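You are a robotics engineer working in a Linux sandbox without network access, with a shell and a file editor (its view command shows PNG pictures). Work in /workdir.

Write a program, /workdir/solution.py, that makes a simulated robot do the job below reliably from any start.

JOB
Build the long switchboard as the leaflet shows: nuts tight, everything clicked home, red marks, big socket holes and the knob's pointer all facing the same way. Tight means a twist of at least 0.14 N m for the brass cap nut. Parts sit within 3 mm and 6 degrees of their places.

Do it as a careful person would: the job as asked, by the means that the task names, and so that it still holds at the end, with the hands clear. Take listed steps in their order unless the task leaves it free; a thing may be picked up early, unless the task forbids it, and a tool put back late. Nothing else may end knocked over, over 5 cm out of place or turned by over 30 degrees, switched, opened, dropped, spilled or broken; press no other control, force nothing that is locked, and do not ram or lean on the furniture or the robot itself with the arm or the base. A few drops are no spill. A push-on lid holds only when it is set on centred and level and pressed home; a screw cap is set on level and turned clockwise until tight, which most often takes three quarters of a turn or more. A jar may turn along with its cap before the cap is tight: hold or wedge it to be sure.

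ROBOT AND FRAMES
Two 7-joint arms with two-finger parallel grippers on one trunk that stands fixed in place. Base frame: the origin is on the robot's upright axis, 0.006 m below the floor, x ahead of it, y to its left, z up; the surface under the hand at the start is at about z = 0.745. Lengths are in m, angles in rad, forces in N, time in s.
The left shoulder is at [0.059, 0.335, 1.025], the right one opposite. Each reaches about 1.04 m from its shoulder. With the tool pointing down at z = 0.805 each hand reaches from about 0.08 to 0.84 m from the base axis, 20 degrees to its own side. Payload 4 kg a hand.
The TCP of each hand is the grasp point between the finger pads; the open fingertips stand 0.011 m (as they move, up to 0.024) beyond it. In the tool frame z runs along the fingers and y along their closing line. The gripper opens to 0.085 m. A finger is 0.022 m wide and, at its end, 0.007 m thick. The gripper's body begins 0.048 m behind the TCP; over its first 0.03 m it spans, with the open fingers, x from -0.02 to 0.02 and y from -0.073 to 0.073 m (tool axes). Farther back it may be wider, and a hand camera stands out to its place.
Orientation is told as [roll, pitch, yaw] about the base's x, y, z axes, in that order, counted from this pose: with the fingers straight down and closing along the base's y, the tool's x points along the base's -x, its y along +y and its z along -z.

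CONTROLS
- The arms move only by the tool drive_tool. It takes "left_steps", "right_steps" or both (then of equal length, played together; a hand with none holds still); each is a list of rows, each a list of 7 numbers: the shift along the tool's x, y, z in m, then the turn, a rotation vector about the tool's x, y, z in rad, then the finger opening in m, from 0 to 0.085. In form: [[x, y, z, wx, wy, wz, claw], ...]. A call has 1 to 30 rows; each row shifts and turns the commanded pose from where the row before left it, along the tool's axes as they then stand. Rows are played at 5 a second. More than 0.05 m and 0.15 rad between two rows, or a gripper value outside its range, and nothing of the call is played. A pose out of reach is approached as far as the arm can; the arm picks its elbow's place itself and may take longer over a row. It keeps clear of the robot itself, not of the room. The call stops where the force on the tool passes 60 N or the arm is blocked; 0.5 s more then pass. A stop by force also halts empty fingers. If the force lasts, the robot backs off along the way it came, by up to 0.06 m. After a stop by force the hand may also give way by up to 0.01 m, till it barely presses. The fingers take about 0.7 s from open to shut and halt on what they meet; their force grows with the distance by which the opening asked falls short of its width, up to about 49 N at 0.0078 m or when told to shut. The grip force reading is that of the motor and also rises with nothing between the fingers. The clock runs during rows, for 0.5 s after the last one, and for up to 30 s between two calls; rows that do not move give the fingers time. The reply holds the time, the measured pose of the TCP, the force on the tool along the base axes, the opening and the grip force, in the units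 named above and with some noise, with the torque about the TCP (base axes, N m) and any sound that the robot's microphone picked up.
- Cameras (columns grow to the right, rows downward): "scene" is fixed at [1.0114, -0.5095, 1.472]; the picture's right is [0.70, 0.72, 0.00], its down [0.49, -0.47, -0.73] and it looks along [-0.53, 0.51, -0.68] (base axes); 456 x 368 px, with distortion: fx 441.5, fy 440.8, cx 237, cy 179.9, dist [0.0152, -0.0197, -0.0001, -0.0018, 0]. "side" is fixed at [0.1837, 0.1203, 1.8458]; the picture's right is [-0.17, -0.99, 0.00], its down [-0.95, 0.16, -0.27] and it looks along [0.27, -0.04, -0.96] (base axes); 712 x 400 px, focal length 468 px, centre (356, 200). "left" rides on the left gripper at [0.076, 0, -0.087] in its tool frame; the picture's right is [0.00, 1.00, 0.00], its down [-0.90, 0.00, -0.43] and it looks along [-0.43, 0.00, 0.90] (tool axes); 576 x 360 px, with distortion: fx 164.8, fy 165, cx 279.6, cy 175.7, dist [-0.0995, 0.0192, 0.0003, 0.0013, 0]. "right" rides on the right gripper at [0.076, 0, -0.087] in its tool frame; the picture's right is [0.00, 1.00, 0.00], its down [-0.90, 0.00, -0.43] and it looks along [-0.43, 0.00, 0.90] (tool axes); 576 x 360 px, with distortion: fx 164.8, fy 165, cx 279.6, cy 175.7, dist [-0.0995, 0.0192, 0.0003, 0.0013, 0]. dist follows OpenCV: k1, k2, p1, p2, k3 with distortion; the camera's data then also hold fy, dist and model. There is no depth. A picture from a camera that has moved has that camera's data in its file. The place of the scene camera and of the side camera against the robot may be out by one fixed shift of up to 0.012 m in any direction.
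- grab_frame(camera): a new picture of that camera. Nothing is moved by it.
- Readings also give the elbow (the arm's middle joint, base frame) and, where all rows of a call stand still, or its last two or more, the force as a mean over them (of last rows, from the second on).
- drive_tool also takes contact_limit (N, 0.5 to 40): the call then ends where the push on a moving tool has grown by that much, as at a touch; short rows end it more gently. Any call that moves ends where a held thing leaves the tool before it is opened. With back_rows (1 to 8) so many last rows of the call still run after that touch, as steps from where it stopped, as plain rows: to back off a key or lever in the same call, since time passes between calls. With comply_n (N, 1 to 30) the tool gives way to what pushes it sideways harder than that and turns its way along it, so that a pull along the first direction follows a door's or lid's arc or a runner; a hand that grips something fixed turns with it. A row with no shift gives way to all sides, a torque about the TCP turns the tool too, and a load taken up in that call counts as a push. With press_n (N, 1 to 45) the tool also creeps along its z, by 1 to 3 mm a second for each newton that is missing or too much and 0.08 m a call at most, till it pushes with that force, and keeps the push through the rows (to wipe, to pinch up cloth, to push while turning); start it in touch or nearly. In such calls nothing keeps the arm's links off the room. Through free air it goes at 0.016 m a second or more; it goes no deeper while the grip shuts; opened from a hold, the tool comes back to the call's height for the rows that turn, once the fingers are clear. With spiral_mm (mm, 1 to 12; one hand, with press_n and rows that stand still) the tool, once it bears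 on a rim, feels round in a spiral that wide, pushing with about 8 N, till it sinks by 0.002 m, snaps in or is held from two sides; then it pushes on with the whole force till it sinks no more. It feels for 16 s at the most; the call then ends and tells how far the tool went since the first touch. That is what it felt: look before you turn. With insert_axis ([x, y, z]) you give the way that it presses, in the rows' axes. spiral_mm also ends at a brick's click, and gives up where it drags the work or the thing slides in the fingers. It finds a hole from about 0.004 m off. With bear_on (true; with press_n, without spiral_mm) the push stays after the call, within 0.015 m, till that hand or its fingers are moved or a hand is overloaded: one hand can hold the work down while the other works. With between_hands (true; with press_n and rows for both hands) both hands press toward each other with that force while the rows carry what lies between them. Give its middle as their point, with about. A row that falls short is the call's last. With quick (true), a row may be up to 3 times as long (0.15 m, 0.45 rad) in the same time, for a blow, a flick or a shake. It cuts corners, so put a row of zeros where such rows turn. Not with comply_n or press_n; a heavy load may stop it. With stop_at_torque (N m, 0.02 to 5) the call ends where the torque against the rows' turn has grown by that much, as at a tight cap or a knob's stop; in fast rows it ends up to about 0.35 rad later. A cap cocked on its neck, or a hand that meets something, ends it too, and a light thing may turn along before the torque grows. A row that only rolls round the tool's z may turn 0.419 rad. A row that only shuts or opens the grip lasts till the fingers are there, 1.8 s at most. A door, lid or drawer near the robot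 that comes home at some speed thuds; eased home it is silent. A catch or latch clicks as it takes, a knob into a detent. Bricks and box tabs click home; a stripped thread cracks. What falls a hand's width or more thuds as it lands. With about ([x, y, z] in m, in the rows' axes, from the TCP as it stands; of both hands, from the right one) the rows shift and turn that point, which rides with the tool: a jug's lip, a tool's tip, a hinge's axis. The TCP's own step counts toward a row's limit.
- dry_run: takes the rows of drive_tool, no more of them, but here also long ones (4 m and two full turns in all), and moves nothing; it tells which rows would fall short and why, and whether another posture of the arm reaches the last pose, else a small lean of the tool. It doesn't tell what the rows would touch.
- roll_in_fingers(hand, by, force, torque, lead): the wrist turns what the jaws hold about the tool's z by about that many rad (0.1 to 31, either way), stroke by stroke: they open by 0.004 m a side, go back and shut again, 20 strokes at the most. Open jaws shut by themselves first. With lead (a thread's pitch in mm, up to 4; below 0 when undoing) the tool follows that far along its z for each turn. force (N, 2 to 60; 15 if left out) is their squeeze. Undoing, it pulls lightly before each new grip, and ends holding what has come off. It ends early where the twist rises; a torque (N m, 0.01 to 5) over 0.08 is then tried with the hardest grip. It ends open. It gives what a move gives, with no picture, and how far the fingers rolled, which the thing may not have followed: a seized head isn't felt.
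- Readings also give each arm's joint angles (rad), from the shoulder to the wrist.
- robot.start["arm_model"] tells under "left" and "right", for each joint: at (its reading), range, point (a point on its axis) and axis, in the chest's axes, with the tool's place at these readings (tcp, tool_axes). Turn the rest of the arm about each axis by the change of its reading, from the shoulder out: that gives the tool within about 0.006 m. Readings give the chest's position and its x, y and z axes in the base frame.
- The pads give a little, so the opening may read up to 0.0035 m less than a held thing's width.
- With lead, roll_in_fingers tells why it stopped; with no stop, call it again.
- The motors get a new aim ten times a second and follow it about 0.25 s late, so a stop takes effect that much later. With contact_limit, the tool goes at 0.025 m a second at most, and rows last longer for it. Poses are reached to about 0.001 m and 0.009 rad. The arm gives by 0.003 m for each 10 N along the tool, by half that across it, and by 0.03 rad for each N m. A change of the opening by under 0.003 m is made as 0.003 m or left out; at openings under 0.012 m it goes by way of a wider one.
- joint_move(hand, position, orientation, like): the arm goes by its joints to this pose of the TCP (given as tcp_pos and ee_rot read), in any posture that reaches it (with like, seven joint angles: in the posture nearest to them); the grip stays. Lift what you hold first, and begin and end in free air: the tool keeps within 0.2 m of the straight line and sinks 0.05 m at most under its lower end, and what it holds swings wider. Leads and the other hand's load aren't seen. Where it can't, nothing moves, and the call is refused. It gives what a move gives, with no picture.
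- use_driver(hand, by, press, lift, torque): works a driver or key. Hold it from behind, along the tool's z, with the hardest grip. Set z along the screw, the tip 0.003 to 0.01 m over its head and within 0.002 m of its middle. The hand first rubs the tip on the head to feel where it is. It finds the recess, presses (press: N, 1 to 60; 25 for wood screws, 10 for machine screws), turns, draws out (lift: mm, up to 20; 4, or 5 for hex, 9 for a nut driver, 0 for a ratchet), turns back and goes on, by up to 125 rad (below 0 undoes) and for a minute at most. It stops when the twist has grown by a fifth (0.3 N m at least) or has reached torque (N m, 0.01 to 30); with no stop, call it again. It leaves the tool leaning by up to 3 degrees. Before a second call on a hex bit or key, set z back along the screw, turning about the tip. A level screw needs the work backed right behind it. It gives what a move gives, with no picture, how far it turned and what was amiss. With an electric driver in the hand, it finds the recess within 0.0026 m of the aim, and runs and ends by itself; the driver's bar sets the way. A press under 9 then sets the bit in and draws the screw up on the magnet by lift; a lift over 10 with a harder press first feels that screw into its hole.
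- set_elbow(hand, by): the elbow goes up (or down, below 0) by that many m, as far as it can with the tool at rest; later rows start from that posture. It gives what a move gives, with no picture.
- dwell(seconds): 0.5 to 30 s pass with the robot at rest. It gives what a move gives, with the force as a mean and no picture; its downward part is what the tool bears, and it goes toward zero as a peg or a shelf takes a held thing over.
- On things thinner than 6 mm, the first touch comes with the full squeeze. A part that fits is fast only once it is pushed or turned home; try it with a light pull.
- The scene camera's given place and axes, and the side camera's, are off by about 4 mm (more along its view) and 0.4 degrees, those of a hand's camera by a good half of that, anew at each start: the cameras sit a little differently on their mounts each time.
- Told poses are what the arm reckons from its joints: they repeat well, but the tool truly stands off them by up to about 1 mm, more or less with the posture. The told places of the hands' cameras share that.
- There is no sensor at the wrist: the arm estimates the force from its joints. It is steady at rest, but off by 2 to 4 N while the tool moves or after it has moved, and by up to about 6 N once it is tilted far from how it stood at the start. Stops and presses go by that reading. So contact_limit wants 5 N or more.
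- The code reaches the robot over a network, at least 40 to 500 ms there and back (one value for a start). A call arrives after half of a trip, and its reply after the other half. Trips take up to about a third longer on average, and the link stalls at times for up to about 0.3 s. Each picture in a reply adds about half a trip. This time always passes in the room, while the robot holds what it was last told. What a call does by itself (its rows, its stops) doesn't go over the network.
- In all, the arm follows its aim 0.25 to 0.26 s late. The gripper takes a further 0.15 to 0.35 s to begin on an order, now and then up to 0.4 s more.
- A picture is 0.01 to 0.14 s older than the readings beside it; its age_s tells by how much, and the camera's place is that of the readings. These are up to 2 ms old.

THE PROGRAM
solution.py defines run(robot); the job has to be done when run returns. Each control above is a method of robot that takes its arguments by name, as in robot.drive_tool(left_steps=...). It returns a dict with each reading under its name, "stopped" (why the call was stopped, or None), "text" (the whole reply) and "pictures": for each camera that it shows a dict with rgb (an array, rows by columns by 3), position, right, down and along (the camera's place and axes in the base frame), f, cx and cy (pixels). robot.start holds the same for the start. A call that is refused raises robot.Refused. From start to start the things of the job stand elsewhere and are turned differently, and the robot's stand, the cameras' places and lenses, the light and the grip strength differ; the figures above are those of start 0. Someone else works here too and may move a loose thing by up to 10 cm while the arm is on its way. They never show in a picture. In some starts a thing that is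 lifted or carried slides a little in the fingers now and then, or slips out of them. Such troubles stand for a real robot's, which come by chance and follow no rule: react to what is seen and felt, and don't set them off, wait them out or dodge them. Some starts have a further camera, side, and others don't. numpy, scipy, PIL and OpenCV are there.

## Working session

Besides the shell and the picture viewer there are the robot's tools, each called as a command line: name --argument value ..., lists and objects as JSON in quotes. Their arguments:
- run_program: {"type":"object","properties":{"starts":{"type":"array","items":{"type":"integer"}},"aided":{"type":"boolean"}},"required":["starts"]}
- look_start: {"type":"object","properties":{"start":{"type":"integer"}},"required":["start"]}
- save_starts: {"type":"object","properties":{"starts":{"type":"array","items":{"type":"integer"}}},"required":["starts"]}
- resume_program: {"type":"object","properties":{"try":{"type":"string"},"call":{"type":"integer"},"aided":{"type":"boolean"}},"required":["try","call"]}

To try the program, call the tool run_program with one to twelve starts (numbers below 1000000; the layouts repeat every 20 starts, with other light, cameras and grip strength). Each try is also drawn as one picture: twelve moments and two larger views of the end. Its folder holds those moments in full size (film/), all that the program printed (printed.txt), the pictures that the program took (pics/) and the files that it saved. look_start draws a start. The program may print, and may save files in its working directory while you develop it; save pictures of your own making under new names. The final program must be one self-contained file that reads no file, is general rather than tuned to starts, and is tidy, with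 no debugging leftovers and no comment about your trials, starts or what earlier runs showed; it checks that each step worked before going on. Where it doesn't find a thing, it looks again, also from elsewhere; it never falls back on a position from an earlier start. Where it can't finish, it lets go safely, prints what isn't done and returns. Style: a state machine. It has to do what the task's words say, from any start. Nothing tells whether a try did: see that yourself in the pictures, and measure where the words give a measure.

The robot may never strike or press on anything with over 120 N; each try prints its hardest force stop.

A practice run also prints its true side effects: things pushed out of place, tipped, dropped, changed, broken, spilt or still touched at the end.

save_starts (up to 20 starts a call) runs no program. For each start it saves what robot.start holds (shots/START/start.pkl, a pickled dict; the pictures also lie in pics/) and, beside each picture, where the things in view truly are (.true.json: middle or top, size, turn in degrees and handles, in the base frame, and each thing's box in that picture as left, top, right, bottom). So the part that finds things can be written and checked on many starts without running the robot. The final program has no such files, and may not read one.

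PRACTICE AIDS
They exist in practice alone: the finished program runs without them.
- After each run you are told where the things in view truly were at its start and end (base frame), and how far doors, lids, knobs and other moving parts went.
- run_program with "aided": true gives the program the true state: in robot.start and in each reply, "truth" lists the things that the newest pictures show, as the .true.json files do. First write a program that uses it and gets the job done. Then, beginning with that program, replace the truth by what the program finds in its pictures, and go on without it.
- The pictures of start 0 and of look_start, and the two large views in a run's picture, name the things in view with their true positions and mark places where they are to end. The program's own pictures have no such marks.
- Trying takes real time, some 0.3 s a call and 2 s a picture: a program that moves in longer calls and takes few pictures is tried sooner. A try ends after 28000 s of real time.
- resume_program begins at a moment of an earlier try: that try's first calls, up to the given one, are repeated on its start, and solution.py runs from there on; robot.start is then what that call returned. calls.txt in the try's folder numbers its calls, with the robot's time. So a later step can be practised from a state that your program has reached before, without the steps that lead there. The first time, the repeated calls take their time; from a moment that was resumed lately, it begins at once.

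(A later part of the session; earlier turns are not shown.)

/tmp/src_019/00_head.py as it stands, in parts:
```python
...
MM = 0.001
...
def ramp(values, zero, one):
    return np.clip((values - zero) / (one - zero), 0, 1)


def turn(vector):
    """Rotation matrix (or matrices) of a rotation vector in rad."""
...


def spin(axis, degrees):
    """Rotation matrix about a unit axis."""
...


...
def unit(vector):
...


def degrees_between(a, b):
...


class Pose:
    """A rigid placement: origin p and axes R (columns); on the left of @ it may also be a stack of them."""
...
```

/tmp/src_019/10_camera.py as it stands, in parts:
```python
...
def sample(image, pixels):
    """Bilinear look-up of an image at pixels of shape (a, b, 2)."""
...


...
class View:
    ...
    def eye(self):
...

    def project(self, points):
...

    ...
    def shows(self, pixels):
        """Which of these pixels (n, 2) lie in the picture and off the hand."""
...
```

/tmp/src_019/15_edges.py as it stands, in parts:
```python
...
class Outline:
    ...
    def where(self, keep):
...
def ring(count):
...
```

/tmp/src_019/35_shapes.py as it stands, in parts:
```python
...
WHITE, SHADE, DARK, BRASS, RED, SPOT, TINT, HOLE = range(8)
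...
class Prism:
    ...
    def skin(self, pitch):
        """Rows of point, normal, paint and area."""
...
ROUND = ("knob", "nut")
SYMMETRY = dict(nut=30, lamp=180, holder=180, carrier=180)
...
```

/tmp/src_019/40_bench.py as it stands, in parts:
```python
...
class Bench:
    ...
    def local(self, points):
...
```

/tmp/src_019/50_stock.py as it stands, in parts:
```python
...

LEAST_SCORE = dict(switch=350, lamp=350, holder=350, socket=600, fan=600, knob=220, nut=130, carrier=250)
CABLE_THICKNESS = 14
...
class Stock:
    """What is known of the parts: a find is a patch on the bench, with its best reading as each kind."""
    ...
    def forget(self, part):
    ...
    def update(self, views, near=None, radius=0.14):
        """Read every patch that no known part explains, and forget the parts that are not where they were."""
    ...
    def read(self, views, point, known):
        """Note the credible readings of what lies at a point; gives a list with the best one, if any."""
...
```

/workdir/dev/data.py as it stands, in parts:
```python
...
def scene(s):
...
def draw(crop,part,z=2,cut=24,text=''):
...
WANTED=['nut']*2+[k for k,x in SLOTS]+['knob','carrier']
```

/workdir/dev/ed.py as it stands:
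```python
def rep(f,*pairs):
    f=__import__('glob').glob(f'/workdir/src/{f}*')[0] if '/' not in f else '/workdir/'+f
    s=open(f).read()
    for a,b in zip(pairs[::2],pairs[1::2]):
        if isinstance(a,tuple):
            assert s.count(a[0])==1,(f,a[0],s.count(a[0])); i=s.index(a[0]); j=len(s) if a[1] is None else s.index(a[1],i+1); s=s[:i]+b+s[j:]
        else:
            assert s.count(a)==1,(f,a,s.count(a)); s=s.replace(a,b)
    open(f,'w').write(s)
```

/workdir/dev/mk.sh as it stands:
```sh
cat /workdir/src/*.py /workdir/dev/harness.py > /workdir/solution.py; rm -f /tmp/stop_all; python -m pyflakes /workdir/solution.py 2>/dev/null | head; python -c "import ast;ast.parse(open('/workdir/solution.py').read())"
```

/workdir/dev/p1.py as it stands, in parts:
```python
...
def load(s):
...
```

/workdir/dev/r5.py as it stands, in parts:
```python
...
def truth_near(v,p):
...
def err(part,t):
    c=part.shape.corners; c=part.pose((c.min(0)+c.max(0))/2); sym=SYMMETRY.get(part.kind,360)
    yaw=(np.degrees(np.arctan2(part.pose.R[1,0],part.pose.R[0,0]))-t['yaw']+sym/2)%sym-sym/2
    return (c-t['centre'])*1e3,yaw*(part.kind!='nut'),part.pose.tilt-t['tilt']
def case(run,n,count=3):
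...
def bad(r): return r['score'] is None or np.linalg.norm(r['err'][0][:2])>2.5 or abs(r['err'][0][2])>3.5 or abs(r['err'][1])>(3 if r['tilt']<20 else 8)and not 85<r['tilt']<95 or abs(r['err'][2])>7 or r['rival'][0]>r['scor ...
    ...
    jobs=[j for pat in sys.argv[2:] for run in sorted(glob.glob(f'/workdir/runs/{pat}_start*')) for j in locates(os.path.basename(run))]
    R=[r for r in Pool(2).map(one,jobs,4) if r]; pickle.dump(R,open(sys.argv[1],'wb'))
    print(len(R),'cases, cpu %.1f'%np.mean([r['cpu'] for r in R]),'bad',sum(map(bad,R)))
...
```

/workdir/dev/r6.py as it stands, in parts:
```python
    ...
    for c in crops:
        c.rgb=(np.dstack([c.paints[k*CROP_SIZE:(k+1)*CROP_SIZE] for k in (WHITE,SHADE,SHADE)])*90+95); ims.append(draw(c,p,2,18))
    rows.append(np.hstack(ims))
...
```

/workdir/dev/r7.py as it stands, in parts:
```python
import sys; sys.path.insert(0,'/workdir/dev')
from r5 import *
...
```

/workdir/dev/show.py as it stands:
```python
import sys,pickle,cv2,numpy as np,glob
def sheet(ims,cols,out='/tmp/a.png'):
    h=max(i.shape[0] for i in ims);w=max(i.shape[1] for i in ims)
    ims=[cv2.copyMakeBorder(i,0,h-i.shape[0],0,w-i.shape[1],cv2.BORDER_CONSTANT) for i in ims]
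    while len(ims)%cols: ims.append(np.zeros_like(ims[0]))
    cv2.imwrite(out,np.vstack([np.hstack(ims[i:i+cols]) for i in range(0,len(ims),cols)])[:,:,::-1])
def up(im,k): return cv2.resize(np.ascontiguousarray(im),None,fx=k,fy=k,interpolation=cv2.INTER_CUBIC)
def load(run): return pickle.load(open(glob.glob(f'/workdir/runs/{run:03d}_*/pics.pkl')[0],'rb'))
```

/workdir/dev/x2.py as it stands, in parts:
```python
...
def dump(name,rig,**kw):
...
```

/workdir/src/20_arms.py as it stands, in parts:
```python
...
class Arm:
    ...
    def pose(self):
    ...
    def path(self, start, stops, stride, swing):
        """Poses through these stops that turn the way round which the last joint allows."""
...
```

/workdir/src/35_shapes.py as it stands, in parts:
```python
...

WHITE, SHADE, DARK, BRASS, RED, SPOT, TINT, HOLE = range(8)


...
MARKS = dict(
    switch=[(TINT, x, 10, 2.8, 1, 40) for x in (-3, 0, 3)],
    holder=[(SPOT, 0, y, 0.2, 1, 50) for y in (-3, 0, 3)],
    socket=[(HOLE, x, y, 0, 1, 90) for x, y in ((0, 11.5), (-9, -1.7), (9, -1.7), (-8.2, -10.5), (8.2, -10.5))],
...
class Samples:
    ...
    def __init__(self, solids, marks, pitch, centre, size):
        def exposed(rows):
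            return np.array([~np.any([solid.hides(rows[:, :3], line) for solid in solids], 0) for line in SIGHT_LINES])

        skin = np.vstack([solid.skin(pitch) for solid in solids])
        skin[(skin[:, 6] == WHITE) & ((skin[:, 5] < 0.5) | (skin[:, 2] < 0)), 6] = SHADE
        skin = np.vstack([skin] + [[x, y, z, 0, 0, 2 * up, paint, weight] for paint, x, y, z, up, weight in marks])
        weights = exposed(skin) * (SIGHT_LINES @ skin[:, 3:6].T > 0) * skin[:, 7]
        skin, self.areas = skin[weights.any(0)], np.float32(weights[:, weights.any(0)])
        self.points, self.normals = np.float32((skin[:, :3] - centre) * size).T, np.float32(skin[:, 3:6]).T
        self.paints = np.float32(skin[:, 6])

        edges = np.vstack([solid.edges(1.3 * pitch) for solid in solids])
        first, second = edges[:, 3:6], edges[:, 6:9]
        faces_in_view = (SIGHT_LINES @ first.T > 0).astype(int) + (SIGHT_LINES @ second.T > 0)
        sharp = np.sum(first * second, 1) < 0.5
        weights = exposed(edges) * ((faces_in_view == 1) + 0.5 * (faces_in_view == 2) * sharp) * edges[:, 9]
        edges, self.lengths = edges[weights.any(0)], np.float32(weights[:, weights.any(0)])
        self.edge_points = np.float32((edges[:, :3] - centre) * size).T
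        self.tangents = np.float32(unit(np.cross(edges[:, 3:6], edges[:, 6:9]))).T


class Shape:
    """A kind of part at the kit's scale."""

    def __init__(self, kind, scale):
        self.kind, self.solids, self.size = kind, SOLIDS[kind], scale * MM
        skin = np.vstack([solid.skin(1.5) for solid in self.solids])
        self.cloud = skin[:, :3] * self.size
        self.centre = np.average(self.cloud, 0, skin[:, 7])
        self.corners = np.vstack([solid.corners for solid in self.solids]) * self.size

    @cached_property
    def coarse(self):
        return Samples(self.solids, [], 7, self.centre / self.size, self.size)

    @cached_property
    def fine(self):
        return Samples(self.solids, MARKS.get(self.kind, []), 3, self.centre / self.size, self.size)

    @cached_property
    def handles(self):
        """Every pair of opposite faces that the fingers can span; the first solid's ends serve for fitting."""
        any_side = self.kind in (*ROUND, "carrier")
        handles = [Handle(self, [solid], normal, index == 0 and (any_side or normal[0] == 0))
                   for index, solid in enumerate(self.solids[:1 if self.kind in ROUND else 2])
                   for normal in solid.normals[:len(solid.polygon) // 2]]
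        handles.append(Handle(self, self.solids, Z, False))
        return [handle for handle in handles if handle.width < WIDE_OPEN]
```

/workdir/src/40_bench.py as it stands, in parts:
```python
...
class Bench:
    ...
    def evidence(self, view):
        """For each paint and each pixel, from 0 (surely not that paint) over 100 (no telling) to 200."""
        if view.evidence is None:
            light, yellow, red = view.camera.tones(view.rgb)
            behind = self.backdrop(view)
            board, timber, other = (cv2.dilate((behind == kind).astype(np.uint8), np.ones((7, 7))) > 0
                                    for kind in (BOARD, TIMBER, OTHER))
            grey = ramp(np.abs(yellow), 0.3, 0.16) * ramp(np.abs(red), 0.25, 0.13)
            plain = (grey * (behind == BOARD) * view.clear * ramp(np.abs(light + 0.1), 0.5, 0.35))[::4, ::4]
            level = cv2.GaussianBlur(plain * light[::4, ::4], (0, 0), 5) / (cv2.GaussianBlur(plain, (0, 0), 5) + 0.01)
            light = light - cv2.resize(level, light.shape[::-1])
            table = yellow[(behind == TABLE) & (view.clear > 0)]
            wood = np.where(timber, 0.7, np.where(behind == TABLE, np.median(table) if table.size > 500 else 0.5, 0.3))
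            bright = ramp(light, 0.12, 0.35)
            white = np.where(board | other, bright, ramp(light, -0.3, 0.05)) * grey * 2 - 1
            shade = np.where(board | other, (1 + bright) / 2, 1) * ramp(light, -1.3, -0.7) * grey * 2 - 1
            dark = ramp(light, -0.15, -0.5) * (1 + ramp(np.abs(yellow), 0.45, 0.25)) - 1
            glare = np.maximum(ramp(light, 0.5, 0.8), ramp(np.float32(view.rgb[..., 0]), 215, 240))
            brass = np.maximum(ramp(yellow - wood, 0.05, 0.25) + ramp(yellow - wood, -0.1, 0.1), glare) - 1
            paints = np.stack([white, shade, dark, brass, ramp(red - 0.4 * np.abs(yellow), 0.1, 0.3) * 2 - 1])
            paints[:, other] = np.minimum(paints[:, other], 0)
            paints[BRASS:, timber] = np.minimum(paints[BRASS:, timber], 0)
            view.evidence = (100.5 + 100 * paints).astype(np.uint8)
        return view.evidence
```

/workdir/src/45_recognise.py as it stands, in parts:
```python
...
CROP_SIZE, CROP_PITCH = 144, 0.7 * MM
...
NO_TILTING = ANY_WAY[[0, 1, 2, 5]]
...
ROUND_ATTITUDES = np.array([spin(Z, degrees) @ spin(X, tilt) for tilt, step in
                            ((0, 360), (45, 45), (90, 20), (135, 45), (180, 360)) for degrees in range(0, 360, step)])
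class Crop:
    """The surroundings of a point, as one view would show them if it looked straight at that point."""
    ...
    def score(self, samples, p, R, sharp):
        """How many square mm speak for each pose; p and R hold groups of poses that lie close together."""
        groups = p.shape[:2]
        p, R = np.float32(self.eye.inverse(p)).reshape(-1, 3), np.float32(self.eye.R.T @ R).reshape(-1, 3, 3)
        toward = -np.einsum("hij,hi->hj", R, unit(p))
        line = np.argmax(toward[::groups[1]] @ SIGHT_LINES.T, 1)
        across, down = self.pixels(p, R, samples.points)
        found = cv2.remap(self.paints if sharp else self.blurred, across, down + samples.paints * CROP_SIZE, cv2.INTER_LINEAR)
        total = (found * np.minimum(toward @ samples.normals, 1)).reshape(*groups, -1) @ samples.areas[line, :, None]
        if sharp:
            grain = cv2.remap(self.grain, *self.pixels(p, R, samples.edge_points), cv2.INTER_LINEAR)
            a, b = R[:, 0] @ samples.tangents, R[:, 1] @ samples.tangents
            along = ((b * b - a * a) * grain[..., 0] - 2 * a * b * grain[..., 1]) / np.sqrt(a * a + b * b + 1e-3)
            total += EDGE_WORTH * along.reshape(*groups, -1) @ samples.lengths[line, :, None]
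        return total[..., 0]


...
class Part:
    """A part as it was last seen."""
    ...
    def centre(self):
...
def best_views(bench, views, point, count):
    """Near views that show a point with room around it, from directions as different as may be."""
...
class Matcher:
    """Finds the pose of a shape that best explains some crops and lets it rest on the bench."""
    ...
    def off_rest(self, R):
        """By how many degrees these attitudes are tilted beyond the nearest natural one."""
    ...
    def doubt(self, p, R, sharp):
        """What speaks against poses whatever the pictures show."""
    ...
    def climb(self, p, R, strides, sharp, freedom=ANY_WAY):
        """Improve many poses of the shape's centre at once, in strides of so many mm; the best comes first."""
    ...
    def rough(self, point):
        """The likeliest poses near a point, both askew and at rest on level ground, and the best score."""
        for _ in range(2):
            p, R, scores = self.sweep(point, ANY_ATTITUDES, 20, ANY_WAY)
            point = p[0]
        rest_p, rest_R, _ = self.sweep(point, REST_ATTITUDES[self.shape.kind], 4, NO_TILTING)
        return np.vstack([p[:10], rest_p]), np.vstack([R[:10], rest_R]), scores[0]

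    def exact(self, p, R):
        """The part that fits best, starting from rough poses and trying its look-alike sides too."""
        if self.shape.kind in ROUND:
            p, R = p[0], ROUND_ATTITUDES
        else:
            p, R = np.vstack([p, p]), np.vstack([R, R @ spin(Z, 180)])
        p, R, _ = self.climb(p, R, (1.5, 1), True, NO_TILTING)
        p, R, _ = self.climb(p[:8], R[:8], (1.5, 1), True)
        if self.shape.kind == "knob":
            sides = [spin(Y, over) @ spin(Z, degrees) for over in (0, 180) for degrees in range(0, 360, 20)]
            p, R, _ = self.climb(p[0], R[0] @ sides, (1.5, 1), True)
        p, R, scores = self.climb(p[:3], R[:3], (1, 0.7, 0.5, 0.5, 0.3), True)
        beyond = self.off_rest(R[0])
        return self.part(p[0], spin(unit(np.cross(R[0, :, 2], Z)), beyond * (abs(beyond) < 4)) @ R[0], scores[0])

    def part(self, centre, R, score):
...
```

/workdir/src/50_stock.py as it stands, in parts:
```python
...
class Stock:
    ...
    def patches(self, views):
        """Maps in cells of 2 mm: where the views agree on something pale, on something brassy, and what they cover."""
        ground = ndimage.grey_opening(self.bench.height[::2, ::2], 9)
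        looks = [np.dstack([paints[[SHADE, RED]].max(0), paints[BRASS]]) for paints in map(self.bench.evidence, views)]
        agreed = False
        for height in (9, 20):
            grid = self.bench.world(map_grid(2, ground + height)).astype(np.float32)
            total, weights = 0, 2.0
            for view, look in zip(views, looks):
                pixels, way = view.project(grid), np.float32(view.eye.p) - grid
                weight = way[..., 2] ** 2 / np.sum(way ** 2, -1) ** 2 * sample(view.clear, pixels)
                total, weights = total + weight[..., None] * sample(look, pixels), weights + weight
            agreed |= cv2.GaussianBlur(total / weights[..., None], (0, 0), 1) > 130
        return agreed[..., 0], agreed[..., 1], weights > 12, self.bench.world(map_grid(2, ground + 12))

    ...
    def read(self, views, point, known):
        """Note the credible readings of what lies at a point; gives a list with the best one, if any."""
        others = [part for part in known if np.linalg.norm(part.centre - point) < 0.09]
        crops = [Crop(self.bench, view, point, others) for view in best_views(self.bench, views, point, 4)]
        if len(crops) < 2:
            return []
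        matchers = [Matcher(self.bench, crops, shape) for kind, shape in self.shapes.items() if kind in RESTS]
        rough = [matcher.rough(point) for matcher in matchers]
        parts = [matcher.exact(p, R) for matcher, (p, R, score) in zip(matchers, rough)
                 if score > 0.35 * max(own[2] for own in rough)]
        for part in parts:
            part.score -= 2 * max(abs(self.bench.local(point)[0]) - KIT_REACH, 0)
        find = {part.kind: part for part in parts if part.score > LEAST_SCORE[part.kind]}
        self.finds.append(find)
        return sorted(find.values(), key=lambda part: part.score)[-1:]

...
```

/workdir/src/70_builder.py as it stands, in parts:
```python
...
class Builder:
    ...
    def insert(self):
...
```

```bash
cd /workdir && cp -r src /tmp/src_before && cat > /tmp/e.py <<'E'
import sys; sys.path.insert(0,'/workdir/dev')
from ed import rep
rep('35','''WHITE, SHADE, DARK, BRASS, RED, SPOT, TINT, HOLE = range(8)
''','''# The paints; the light comes from above, so a white face looks dimmer where it slants or is steep
WHITE, SLANT, STEEP, DARK, BRASS, RED, SPOT, TINT, HOLE = range(9)
''','''        skin[(skin[:, 6] == WHITE) & ((skin[:, 5] < 0.5) | (skin[:, 2] < 0)), 6] = SHADE
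''','',
'''        self.paints = np.float32(skin[:, 6])
''','''        self.paints, self.dither = np.float32(skin[:, 6]), np.float32(np.arange(len(skin)) * 0.618 % 1)
''',
'''

class Shape:''','''
    def looks(self, ups):
        """The paint that each point shows for each of these upward directions."""
        dimming = np.clip(2.1 - 1.75 * ups @ self.normals + self.dither / 2, WHITE, STEEP)
        return self.paints + np.floor(dimming) * (self.paints == WHITE)


class Shape:''')
rep('40','''            shade = np.where(board | other, (1 + bright) / 2, 1) * ramp(light, -1.3, -0.7) * grey * 2 - 1
''','''            slant = np.where(board | other, (1 + bright) / 2, 1) * ramp(light, -1.3, -0.7) * grey * 2 - 1
            steep = slant - ramp(light, 0.3, 0.55) * grey
''','[white, shade, dark','[white, slant, steep, dark')
rep('50','[SHADE, RED]','[SLANT, RED]')
rep('45','''        groups = p.shape[:2]
''','''        groups = p.shape[:2]
        layers = np.repeat(samples.looks(np.float32(R[:, 0, 2])), groups[1], 0)
''','samples.paints * CROP_SIZE','layers * CROP_SIZE')
rep('dev/r5.py','''    R=[r for r in Pool''','''    if len(sys.argv)==2: jobs=[(r['run'],r['n'],3) for i,r in enumerate(pickle.load(open('/tmp/r5a.pkl','rb'))) if bad(r) or r['tilt']>5 and r['kind']!='carrier' or i%12==0]
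    R=[r for r in Pool''')
E
python /tmp/e.py; time python dev/r5.py /tmp/r5b.pkl | head -1;  python dev/r7.py /tmp/r5b.pkl | sed 's/crops.*//'
```

```text
89 cases, cpu 1.7 bad 9
20 10 753 switch t180 found 0 rival 353 true 249 [-1.2  0.  -0.1] y0 t-3  
20 10 782 switch t180 found 0 rival 0 true 270 [-0.2  0.1  0. ] y0 t-3  
20 19 574 switch t70 found 609 rival 390 true 659 [1.  0.5 0. ] y1 t-2  
20 19 664 switch t180 found 1218 rival 1179 true 1227 [0.3 0.  0.8] y-0 t-1  
20  3 323 socket t160 found 897 rival 638 true 1098 [-1.3  0.2  0.4] y-0 t-1  
20  7 468 switch t70 found 1050 rival 777 true 1049 [-0.8 -0.  -1.3] y1 t-2  
20  8 889 carrier t0 found 0 rival 0 true -47 [ 0.3 -3.7  4.5] y1 t1  
20  9 427 switch t180 found 714 rival 758 true 774 [0.2 0.2 0.4] y-1 t-1  
19  0 605 lamp t3 found 1378 rival 1254 true 1378 [ 2.4  0.5 -0.2] y-0 t0  
real	1m22.965s
user	2m41.908s
sys	0m0.955s
```

```bash
cd /workdir && sed -i 's/(WHITE,SHADE,SHADE)/(WHITE,SLANT,STEEP)/' dev/r6.py && python dev/r6.py 20:10:689 20:10:753 20:9:427 20:3:323
```

```text
(no output)
```

View /tmp/a.png

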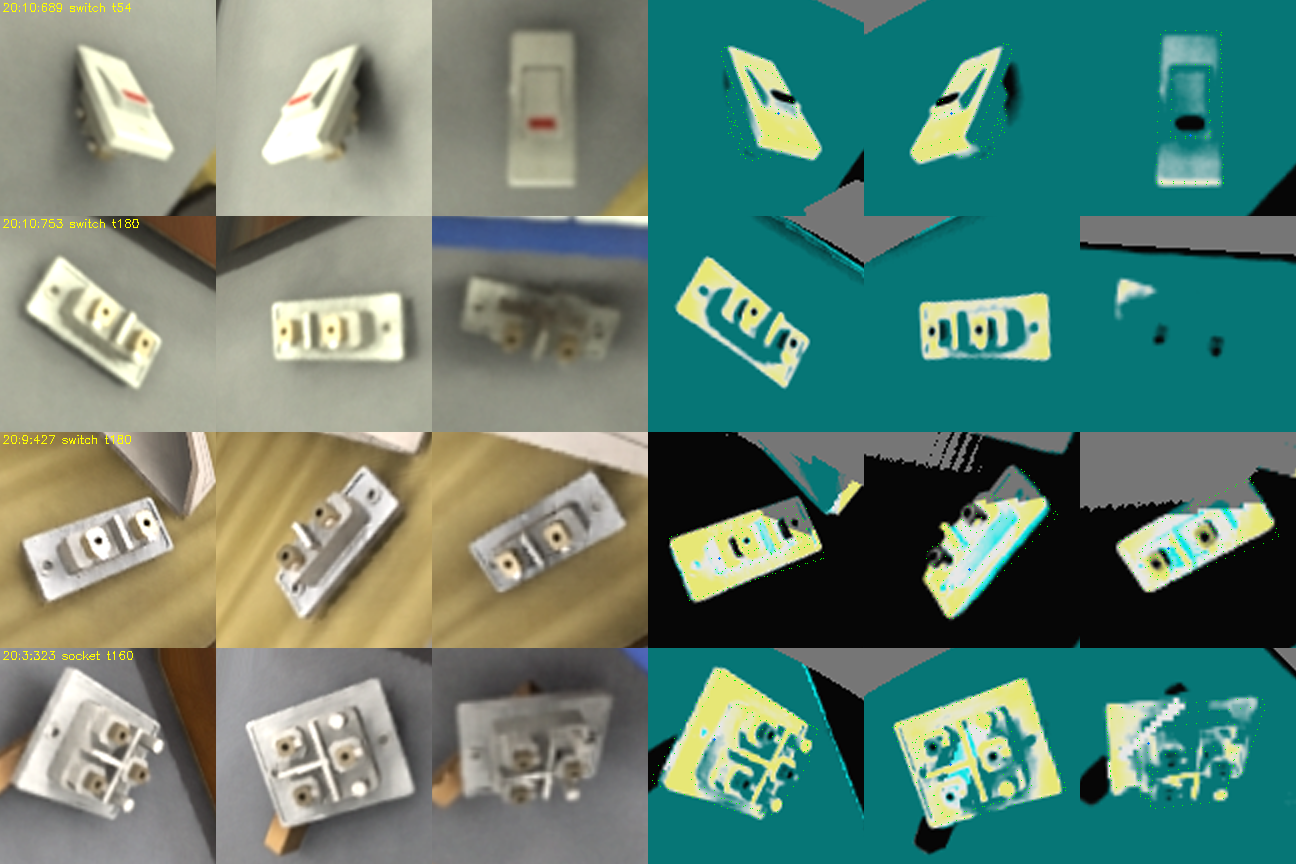

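```bash
cd /workdir && cat > /tmp/e.py <<'E'
import sys; sys.path.insert(0,'/workdir/dev')
from ed import rep
rep('35','''        skin = np.vstack([skin] + [[x''','''        skin[(skin[:, 6] == WHITE) & (skin[:, 5] < -0.5), 6] = SLANT
        skin = np.vstack([skin] + [[x''',
'''        return self.paints + np.floor(dimming) * (self.paints == WHITE)''','''        return np.maximum(self.paints, np.floor(dimming))''',
'''for x in (-3, 0, 3)],
    holder''','''for x in (-3, 0, 3)] + [(SPOT, 0, y, -20.8, -1, 60) for y in (-9.5, 9.5)],
    holder''')
rep('45',('''        return np.vstack([p[:10], rest_p])''','''        beyond = self.off_rest(R[0])'''),'''        return np.vstack([p, rest_p]), np.vstack([R, rest_R]), scores[0]

    def exact(self, p, R):
        """The part that fits best, starting from rough poses and trying its look-alike sides too."""
        if self.shape.kind in ROUND:
            p, R = p[0], ROUND_ATTITUDES
        p, R, _ = self.climb(p, R, (1.5, 1), True, NO_TILTING)
        p, R, _ = self.climb(p[:10], R[:10], (1.5, 1.5, 1), True)
        if self.shape.kind == "knob":
            sides = [spin(Y, over) @ spin(Z, degrees) for over in (0, 180) for degrees in range(0, 360, 20)]
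            p, R, _ = self.climb(p[0], R[0] @ sides, (1.5, 1), True)
        p, R, scores = self.climb(np.vstack([p[:2], p[:2]]), np.vstack([R[:2], R[:2] @ spin(Z, 180)]),
                                  (1, 0.7, 0.5, 0.5, 0.3), True)
''','''        return self.part(p[0], spin(unit(np.cross(R[0, :, 2], Z)), beyond * (abs(beyond) < 4)) @ R[0], scores[0])
''','''        q = self.part(p[0], spin(unit(np.cross(R[0, :, 2], Z)), beyond * (abs(beyond) < 4)) @ R[0], scores[0])
        q.margin = scores[0] - scores[np.argmax(R[:, :, 1] @ R[0, :, 1] < 0)]
        return q
''')
rep('dev/r5.py',"sym=SYMMETRY.get(part.kind,360)","sym=SYMMETRY.get(part.kind,360 if t['tilt']<100 else 180)")
E
python /tmp/e.py; time python dev/r5.py /tmp/r5b.pkl 020 019| head -1;  python dev/r7.py /tmp/r5b.pkl | sed 's/crops.*//'
cat > dev/r9.py <<'E'
import pickle,sys,numpy as np
R=[r for r in pickle.load(open(sys.argv[1],'rb')) if r['score']]
for k in sorted({r['kind'] for r in R}):
    for nm,lo,hi in (('up',0,40),('side',40,120),('down',120,200)):
        A=[r for r in R if r['kind']==k and lo<=r['tilt']<hi]
        if A: print(k,nm,len(A),'score',sorted(round(r['score']) for r in A)[:3],'lead',sorted(round(r['score']-r['rival'][0]) for r in A)[:3],'margin',[(round(r['margin']),r['run'][9:],r['n']) for r in sorted(A,key=lambda r:r['margin'])[:3]]*(k in('switch','socket','fan','knob')),'yaw',sorted(round(float(abs(r['err'][1])),1) for r in A)[-3:],'xy %.1f'%max(np.linalg.norm(r['err'][0][:2]) for r in A))
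E
python dev/r9.py /tmp/r5b.pkl
```

```text
299 cases, cpu 1.6 bad 4
20 19 574 switch t70 found 607 rival 515 true 671 [ 1.   0.4 -0. ] y1 t-1  
20  7 468 switch t70 found 1053 rival 765 true 1049 [-0.8 -0.  -1.3] y1 t-2  
20  8 889 carrier t0 found 0 rival 0 true -47 [ 0.3 -3.7  4.5] y1 t1  
19  0 605 lamp t3 found 1378 rival 1254 true 1378 [ 2.4  0.5 -0.2] y-0 t0  
carrier up 13 score [492, 529, 561] lead [492, 529, 561] margin [] yaw [0.6, 0.7, 0.9] xy 1.7
carrier side 19 score [773, 784, 794] lead [526, 546, 560] margin [] yaw [89.9, 90.0, 90.0] xy 2.1
fan up 17 score [2168, 2415, 2459] lead [249, 260, 279] margin [(70, '8', 697), (71, '9', 622), (78, '2', 564)] yaw [0.6, 0.7, 0.7] xy 1.6
fan side 1 score [1662] lead [839] margin [(59, '7', 632)] yaw [0.8] xy 1.1
holder up 17 score [1505, 1553, 1572] lead [414, 420, 445] margin [] yaw [0.4, 0.4, 0.4] xy 1.5
holder side 7 score [1028, 1081, 1100] lead [188, 202, 202] margin [] yaw [0.7, 1.4, 2.2] xy 1.0
holder down 2 score [1133, 1579] lead [35, 198] margin [] yaw [0.1, 0.2] xy 0.5
knob up 20 score [616, 629, 658] lead [184, 195, 205] margin [(146, '0', 888), (148, '0', 974), (148, '10', 1227)] yaw [2.4, 2.6, 2.8] xy 1.6
knob side 1 score [678] lead [310] margin [(34, '5', 788)] yaw [2.2] xy 0.6
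lamp up 19 score [1164, 1328, 1349] lead [87, 99, 117] margin [] yaw [0.4, 0.5, 0.8] xy 2.7
lamp side 2 score [952, 1225] lead [290, 292] margin [] yaw [1.1, 2.9] xy 0.9
nut up 34 score [302, 349, 353] lead [302, 349, 353] margin [] yaw [0.0, 0.0, 0.0] xy 1.5
nut side 4 score [260, 297, 321] lead [260, 297, 321] margin [] yaw [0.0, 0.0, 0.0] xy 1.7
nut down 2 score [509, 523] lead [509, 523] margin [] yaw [0.0, 0.0] xy 0.9
socket up 32 score [2332, 2360, 2479] lead [357, 362, 365] margin [(353, '3', 247), (395, '0', 290), (400, '3', 283)] yaw [0.5, 0.5, 0.6] xy 1.6
socket side 2 score [1151, 1912] lead [488, 531] margin [(185, '3', 350), (286, '1', 267)] yaw [0.2, 1.1] xy 0.7
socket down 1 score [1687] lead [773] margin [(37, '3', 323)] yaw [0.2] xy 1.3
switch up 73 score [1093, 1130, 1176] lead [15, 134, 158] margin [(50, '3', 527), (52, '8', 388), (52, '5', 425)] yaw [0.7, 0.8, 0.8] xy 1.8
switch side 27 score [602, 607, 639] lead [92, 101, 119] margin [(3, '7', 468), (3, '3', 589), (5, '9', 484)] yaw [4.1, 5.2, 179.3] xy 2.3
switch down 5 score [708, 709, 879] lead [20, 31, 54] margin [(13, '9', 427), (21, '10', 753), (26, '10', 782)] yaw [0.2, 0.4, 6.5] xy 1.5
real	4m28.478s
user	8m45.523s
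sys	0m1.918s
```

```bash
cd /workdir && cat > dev/k1.py <<'E'
import sys; sys.path.insert(0,'/workdir/dev')
from r5 import *
def g(r):
    b,views,part=case(r['run'],r['n']); t=truth_near(views[-1],part.centre); b.stock.forget(part)
    b.stock.read(views,part.centre,b.stock.loose+b.stock.fitted); q=b.stock.finds[-1]['knob']
    return r['run'],r['n'],(q.pose.p,q.pose.R),t
if __name__=='__main__':
    K=Pool(2).map(g,[r for r in pickle.load(open('/tmp/r5b.pkl','rb')) if r['kind']=='knob' and r['tilt']<40]); pickle.dump(K,open('/tmp/knobs.pkl','wb'))
    ims=[]
    for run,n,P,t in K[:12]:
        b,views,_=case(run,n); P=Pose(*P); xs,ys=np.meshgrid(np.arange(-18,18,.25),-np.arange(-18,18,.25)); G=P(np.dstack([xs,ys,0*xs])*MM*b.scale)
        for v in views:
            im=cv2.remap(v.rgb,np.float32(v.project(G)),None,cv2.INTER_CUBIC)
            for x,y,_ in ring(24)*52+72: im[int(round(y)),int(round(x))]=(0,255,0)
            ims.append(im)
    cv2.imwrite('/tmp/a.png',np.vstack([np.hstack(ims[i:i+9]) for i in range(0,36,9)])[...,::-1])
E
python dev/k1.py
```

```text
(no output)
```

View /tmp/a.png

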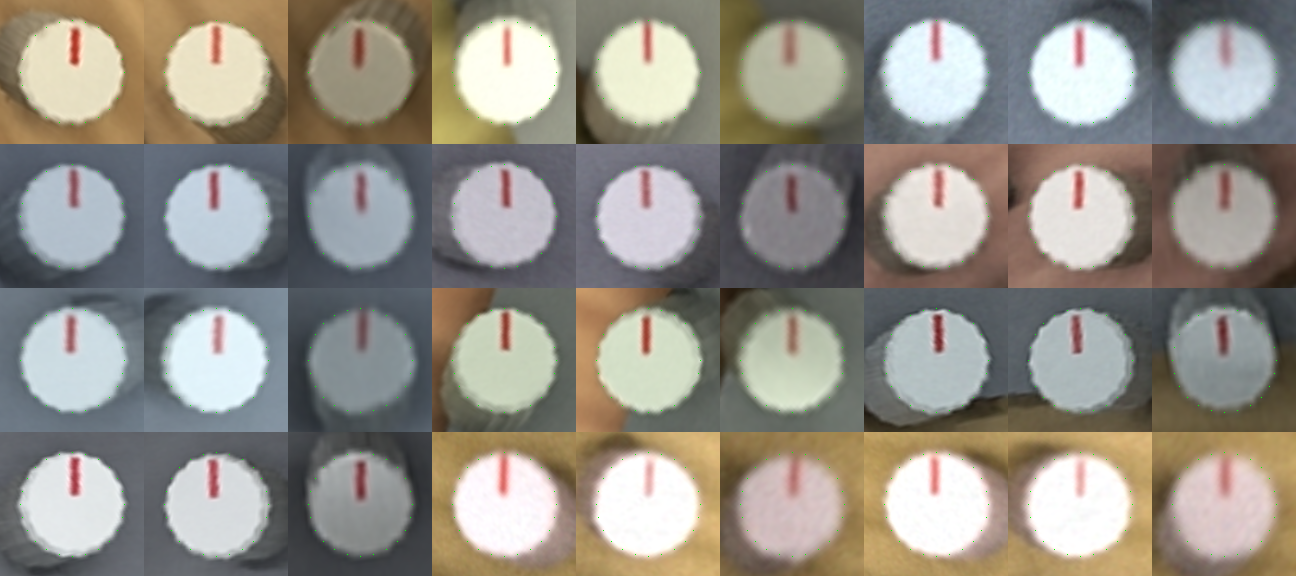

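```bash
cd /workdir && cat > dev/k2.py <<'E'
import sys; sys.path.insert(0,'/workdir/dev')
from r5 import *
O=[]
for run,n,P,t in pickle.load(open('/tmp/knobs.pkl','rb')):
    b,views,_=case(run,n); P=Pose(*P); e0=(np.degrees(np.arctan2(P.R[1,0],P.R[0,0]))-t['yaw']+180)%360-180; o=[e0]
    for lo,hi,w in ((4,11,4),(4.5,10.5,4),(3.5,11.5,4),(4,11,3)):
        xs,ys=np.meshgrid(np.arange(-w,w+.01,.25),np.arange(lo,hi+.01,.25)); G=P(np.dstack([xs,ys,0*xs])*MM*b.scale); A=[];W=[]
        for v in views:
            g=sample(np.float32(v.rgb),v.project(G))@[0,1,0.]; d=np.maximum(np.minimum(g[:,0],g[:,-1])[:,None]-g,0); d=d**1.5
            A.append(-np.degrees(np.polyfit(ys[:,0],(d*xs).sum(1)/(d.sum(1)+1e-6),1,w=d.sum(1))[0])); W.append(np.linalg.norm(v.eye.p-P.p)**-4)
        o.append(e0+np.average(A,0,W))
    O.append(o)
O=np.array(O); print(O.T); np.set_printoptions(precision=2); print(np.sqrt((O**2).mean(0)), [np.sqrt(((a*O[:,0]+(1-a)*O[:,1])**2).mean()).round(2) for a in (.2,.35,.5)])
E
python dev/k2.py
```

```text
[[ 1.7 -0.3 -0.   0.1 -2.1  0.9  1.2 -0.3 -2.6 -0.3  1.7 -0.1  2.1  1.6  2.1  2.8  1.3  0.4  2.4  0.2]
 [ 0.4  0.1  0.8  0.2 -1.2  0.1 -0.9 -0.9  0.6 -0.2 -1.3 -0.4 -0.5  0.1 -0.9 -0.7 -0.4 -0.9  0.3  0.1]
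 [ 0.4  0.1  0.6  0.1 -1.6  0.4 -1.  -0.9  0.8 -0.4 -1.4 -0.4 -0.5  0.3 -0.9 -1.  -0.5 -0.9  0.3  0.3]
 [ 0.3  0.1  0.8  0.3 -1.  -0.2 -0.8 -0.8  0.5 -0.1 -1.2 -0.5 -0.4  0.1 -0.9 -0.5 -0.3 -0.8  0.4 -0.2]
 [ 0.5  0.1  0.6  0.2 -1.2  0.1 -0.9 -0.8  0.6 -0.2 -1.2 -0.5 -0.4  0.2 -0.9 -0.7 -0.4 -0.7  0.3 -0. ]]
[1.52 0.67 0.75 0.6  0.63] [np.float64(0.53), np.float64(0.58), np.float64(0.73)]
```

```bash
cd /workdir && cat > /tmp/e.py <<'E'
import sys; sys.path.insert(0,'/workdir/dev')
from ed import rep
rep('45',('''        q = self.part(p[0], spin''',None),'''        R = spin(unit(np.cross(R[0, :, 2], Z)), beyond * (abs(beyond) < 4)) @ R[0]
        return Part(self.shape, Pose(p[0] - R @ self.shape.centre, R), float(scores[0]))


def along_pointer(views, knob):
    """A knob's pose turned the last few degrees, so that its y runs along the red line on its top."""
    xs, ys = np.meshgrid(np.linspace(-4, 4, 33), np.linspace(3.5, 11.5, 33))
    strip, total, weights = knob.pose(np.dstack([xs, ys, 0 * xs]) * knob.shape.size), 0, 1
    for view in views:
        pixels, way = view.project(strip), view.eye.p - knob.pose.p
        if degrees_between(way, knob.pose.R[:, 2]) < 60 and view.shows(pixels).all():
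            green = sample(np.float32(view.rgb[..., 1]), pixels)
            line = np.maximum(np.minimum(green[:, :1], green[:, -1:]) - green, 0.01) ** 1.5
            slope = np.polyfit(ys[:, 0], np.average(xs, 1, line), 1, w=line.sum(1))[0]
            total, weights = total + np.clip(slope, -0.15, 0.15) / (way @ way) ** 2, weights + 1 / (way @ way) ** 2
    return knob.pose @ Pose(R=turn(-Z * total / weights))


''')
rep('50','''KIT_REACH, 0)
''','''KIT_REACH, 0)
            if part.kind == "knob":
                part.pose = along_pointer(views, part)
''','''        crops = [Crop(self.bench, view, point, others) for view in best_views(self.bench, views, point, 4)]
        if len(crops) < 2:
            return []
''','''        views = best_views(self.bench, views, point, 4)
        if len(views) < 2:
            return []
        crops = [Crop(self.bench, view, point, others) for view in views]
''')
E
python /tmp/e.py; cat dev/r3.py; sed -n 1,83p dev/data.py | grep -n 'def \|import'; time (python dev/r3.py 0 1 3 5 6 7 > /tmp/o1 & python dev/r3.py 8 9 10 12 13 14 > /tmp/o2; wait); cat /tmp/o1 /tmp/o2 | cut -c1-200
```

```text
from data import *
out={}
for s in map(int,sys.argv[1:]):
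    V,b=scene(s); t0=time.time(); st=Stock(b,WANTED); st.update(V); L=st.loose
    print('==',s,len(st.finds),len(L),'%.0fs'%(time.time()-t0),' '.join('%s%d'%(k[:2],min(p.score for p in L if p.kind==k)) for k in SOLIDS if any(p.kind==k for p in L)))
    for t in true_parts(s):
        part=min(L,key=lambda p:np.linalg.norm(bbox_centre(p)-t['c']))
        yaw=np.degrees(np.arctan2(part.pose.R[1,0],part.pose.R[0,0])); m=180 if t['kind'] in('lamp','holder') else 360
        dy=(yaw-t['yaw']+m/2)%m-m/2 if t['tilt']<45 and t['kind']!='nut' else 0
        d=(bbox_centre(part)-t['c'])*1e3; dt=part.pose.tilt-t['tilt']
        if part.kind!=t['kind'] or abs(dy)>(12 if t['tilt'] else 4) or abs(dt)>8 or np.abs(d).max()>3: print('  BAD',t['kind'],t['tilt'],'->',part.kind,'%.0f dyaw %.0f'%(part.pose.tilt,dy),d.round(1),int(part.score))
    for f in st.finds:
        if not any(p in L for p in f.values()): print('  junk',{k:int(p.score) for k,p in f.items()},b.local(next(iter(f.values())).centre).round())
1:import os
3:import glob,pickle,sys,time
6:S=__import__('sol_%d'%os.getpid()); sys.modules['sol']=S
8:from show import sheet,up
9:from truth import truth
12:def start_tool(st,h):
14:def cameras(s):
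17:def views(s,run=7,cams=None):
23:def true_plate(s):
26:def ortho(v,pose,x0,x1,y0,y1,res,z=0,k=1,grid=10,gain=1):
38:def cviews(s,run=7):
43:def mosaic(V,pose,x0,x1,y0,y1,res,z,k,grid=20,pw=30):
55:def allviews(s,run=7):
61:def scene(s):
65:def true_parts(s,V=None):
69:def bbox_centre(part): c=part.shape.corners; return part.pose((c.min(0)+c.max(0))/2)
70:def draw(crop,part,z=2,cut=24,text=''):
== 0 14 14 17s sw1288 la1312 ho1613 so2293 fa2549 kn704 nu273 ca748
== 1 14 14 17s sw1362 la1172 ho1449 so943 fa2729 kn673 nu299 ca739
== 3 16 14 19s sw854 la1131 ho1619 so1623 fa2815 kn637 nu329 ca618
== 8 15 14 17s sw1181 la1094 ho1421 so2496 fa2366 kn635 nu322 ca974
  BAD lamp 5 -> lamp 0 dyaw 9 [ 26.1 -47.5  -2.6] 1094Traceback (most recent call last):
  File "/workdir/dev/r3.py", line 13, in <module>
    if not any(p in L for p in f.values()): print('  junk',{k:int(p.score) for k,p in f.items()},b.local(next(iter(f.values())).centre).round())
                                                                                                         ~~~~^^^^^^^^^^^^^^^^^^
StopIteration
Traceback (most recent call last):
  File "/workdir/dev/r3.py", line 13, in <module>
    if not any(p in L for p in f.values()): print('  junk',{k:int(p.score) for k,p in f.items()},b.local(next(iter(f.values())).centre).round())
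                                                                                                         ~~~~^^^^^^^^^^^^^^^^^^
StopIteration

real	0m55.025s
user	1m11.599s
sys	0m0.309s
```

```bash
cd /workdir && sed -i 's/if not any(p in L for p in f.values())/if f and not any(p in L for p in f.values())/' dev/r3.py; (python dev/r3.py 3 5 6 7 8 > /tmp/o1 & python dev/r3.py 9 10 12 13 14 > /tmp/o2; wait); cat /tmp/o1 /tmp/o2 | cut -c1-200; python dev/mock.py 020_start9 0.02 | tail -3
```

```text
== 3 16 14 19s sw854 la1131 ho1619 so1623 fa2815 kn637 nu329 ca618
  junk {'nut': 151} [522.  96. -50.]
== 5 14 14 17s sw1259 la1361 ho1442 so2516 fa2663 kn589 nu303 ca713
== 6 15 14 19s sw983 la1352 ho1677 so2590 fa2357 kn619 nu277 ca888
== 7 14 14 18s sw459 la1212 ho1428 so2443 fa1711 kn641 nu421 ca641
  BAD switch 70 -> switch 51 dyaw 0 [-0.6 -0.3  2. ] 459
== 8 15 14 20s sw1181 la1094 ho1421 so2496 fa2366 kn635 nu322 ca974
  BAD lamp 5 -> lamp 0 dyaw 9 [ 26.1 -47.5  -2.6] 1094
== 9 14 14 17s sw770 la1309 ho1403 so2418 fa2598 kn675 nu379 ca794
== 10 15 14 19s sw451 la1258 ho1613 so2570 fa2500 kn662 nu380 ca714
== 12 16 14 19s sw869 la1276 ho1632 so2664 fa2092 kn682 nu422 ca866
  junk {'nut': 132} [534.  80. -48.]
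== 13 14 14 19s sw1203 la865 ho1613 so2330 fa2536 kn673 nu236 ca587
== 14 14 14 19s sw704 la1359 ho1677 so2267 fa2447 kn576 nu354 ca692
  BAD switch 70 -> switch 43 dyaw 0 [ 0.6 -0.7  0.4] 704
holder at -135 mm, PICK: the part did not come free
The switchboard is built.
robot s 906.2000000000011 calls 711 cpu 18.113219841
```

```bash
cd /workdir && cat > dev/r10.py <<'E'
from data import *
rows=[]
for s in map(int,sys.argv[1:]):
    V,b=scene(s); st=Stock(b,WANTED); st.update(V); p=min([p for p in st.loose if p.kind=='switch'],key=lambda p:p.score); print(b.local(p.centre),p.pose.tilt,p.score)
    crops=[Crop(b,v,p.centre,[q for q in st.loose if q is not p]) for v in best_views(b,V,p.centre,4)]; crops=(crops*2)[:4]
    m=Matcher(b,crops,p.shape); print('doubt',m.doubt(p.centre[None,None],p.pose.R[None,None],True),[c.score(p.shape.fine,p.centre[None,None],p.pose.R[None,None],True).round() for c in crops])
    ims=[draw(c,None,2,30) for c in crops]
    for c in crops:
        c.rgb=(np.dstack([c.paints[k*CROP_SIZE:(k+1)*CROP_SIZE] for k in (WHITE,SLANT,STEEP)])*90+95); ims.append(draw(c,p,2,30))
    rows.append(np.hstack(ims))
cv2.imwrite('/tmp/a.png',np.vstack(rows)[...,::-1])
E
python dev/r10.py 7 10 14
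```

```text
[-226.18  100.07  -42.96] 51.105981756737265 459.4076843261719
doubt [[20.]] [array([[0.]], dtype=float32), array([[354.]], dtype=float32), array([[0.]], dtype=float32), array([[-86.]], dtype=float32)]
[-346.6    92.1   -34.96] 53.515884891209936 451.9793395996094
doubt [[20.]] [array([[515.]], dtype=float32), array([[370.]], dtype=float32), array([[529.]], dtype=float32), array([[515.]], dtype=float32)]
[-228.13 -229.45  -42.61] 42.5462401958467 704.7833862304688
doubt [[20.]] [array([[0.]], dtype=float32), array([[0.]], dtype=float32), array([[619.]], dtype=float32), array([[0.]], dtype=float32)]
```

View /tmp/a.png

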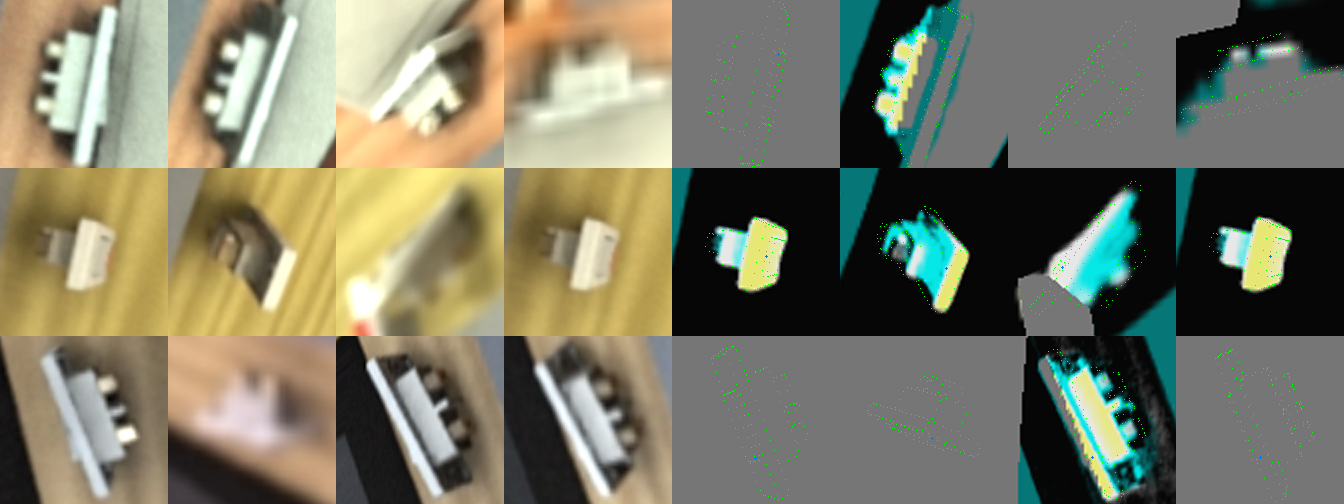

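```bash
cd /workdir && sed -i 's/switch=350, lamp=350, holder=350/switch=280, lamp=280, holder=280/' src/50_stock.py && sh dev/mk.sh
```

```text
(no output)
```

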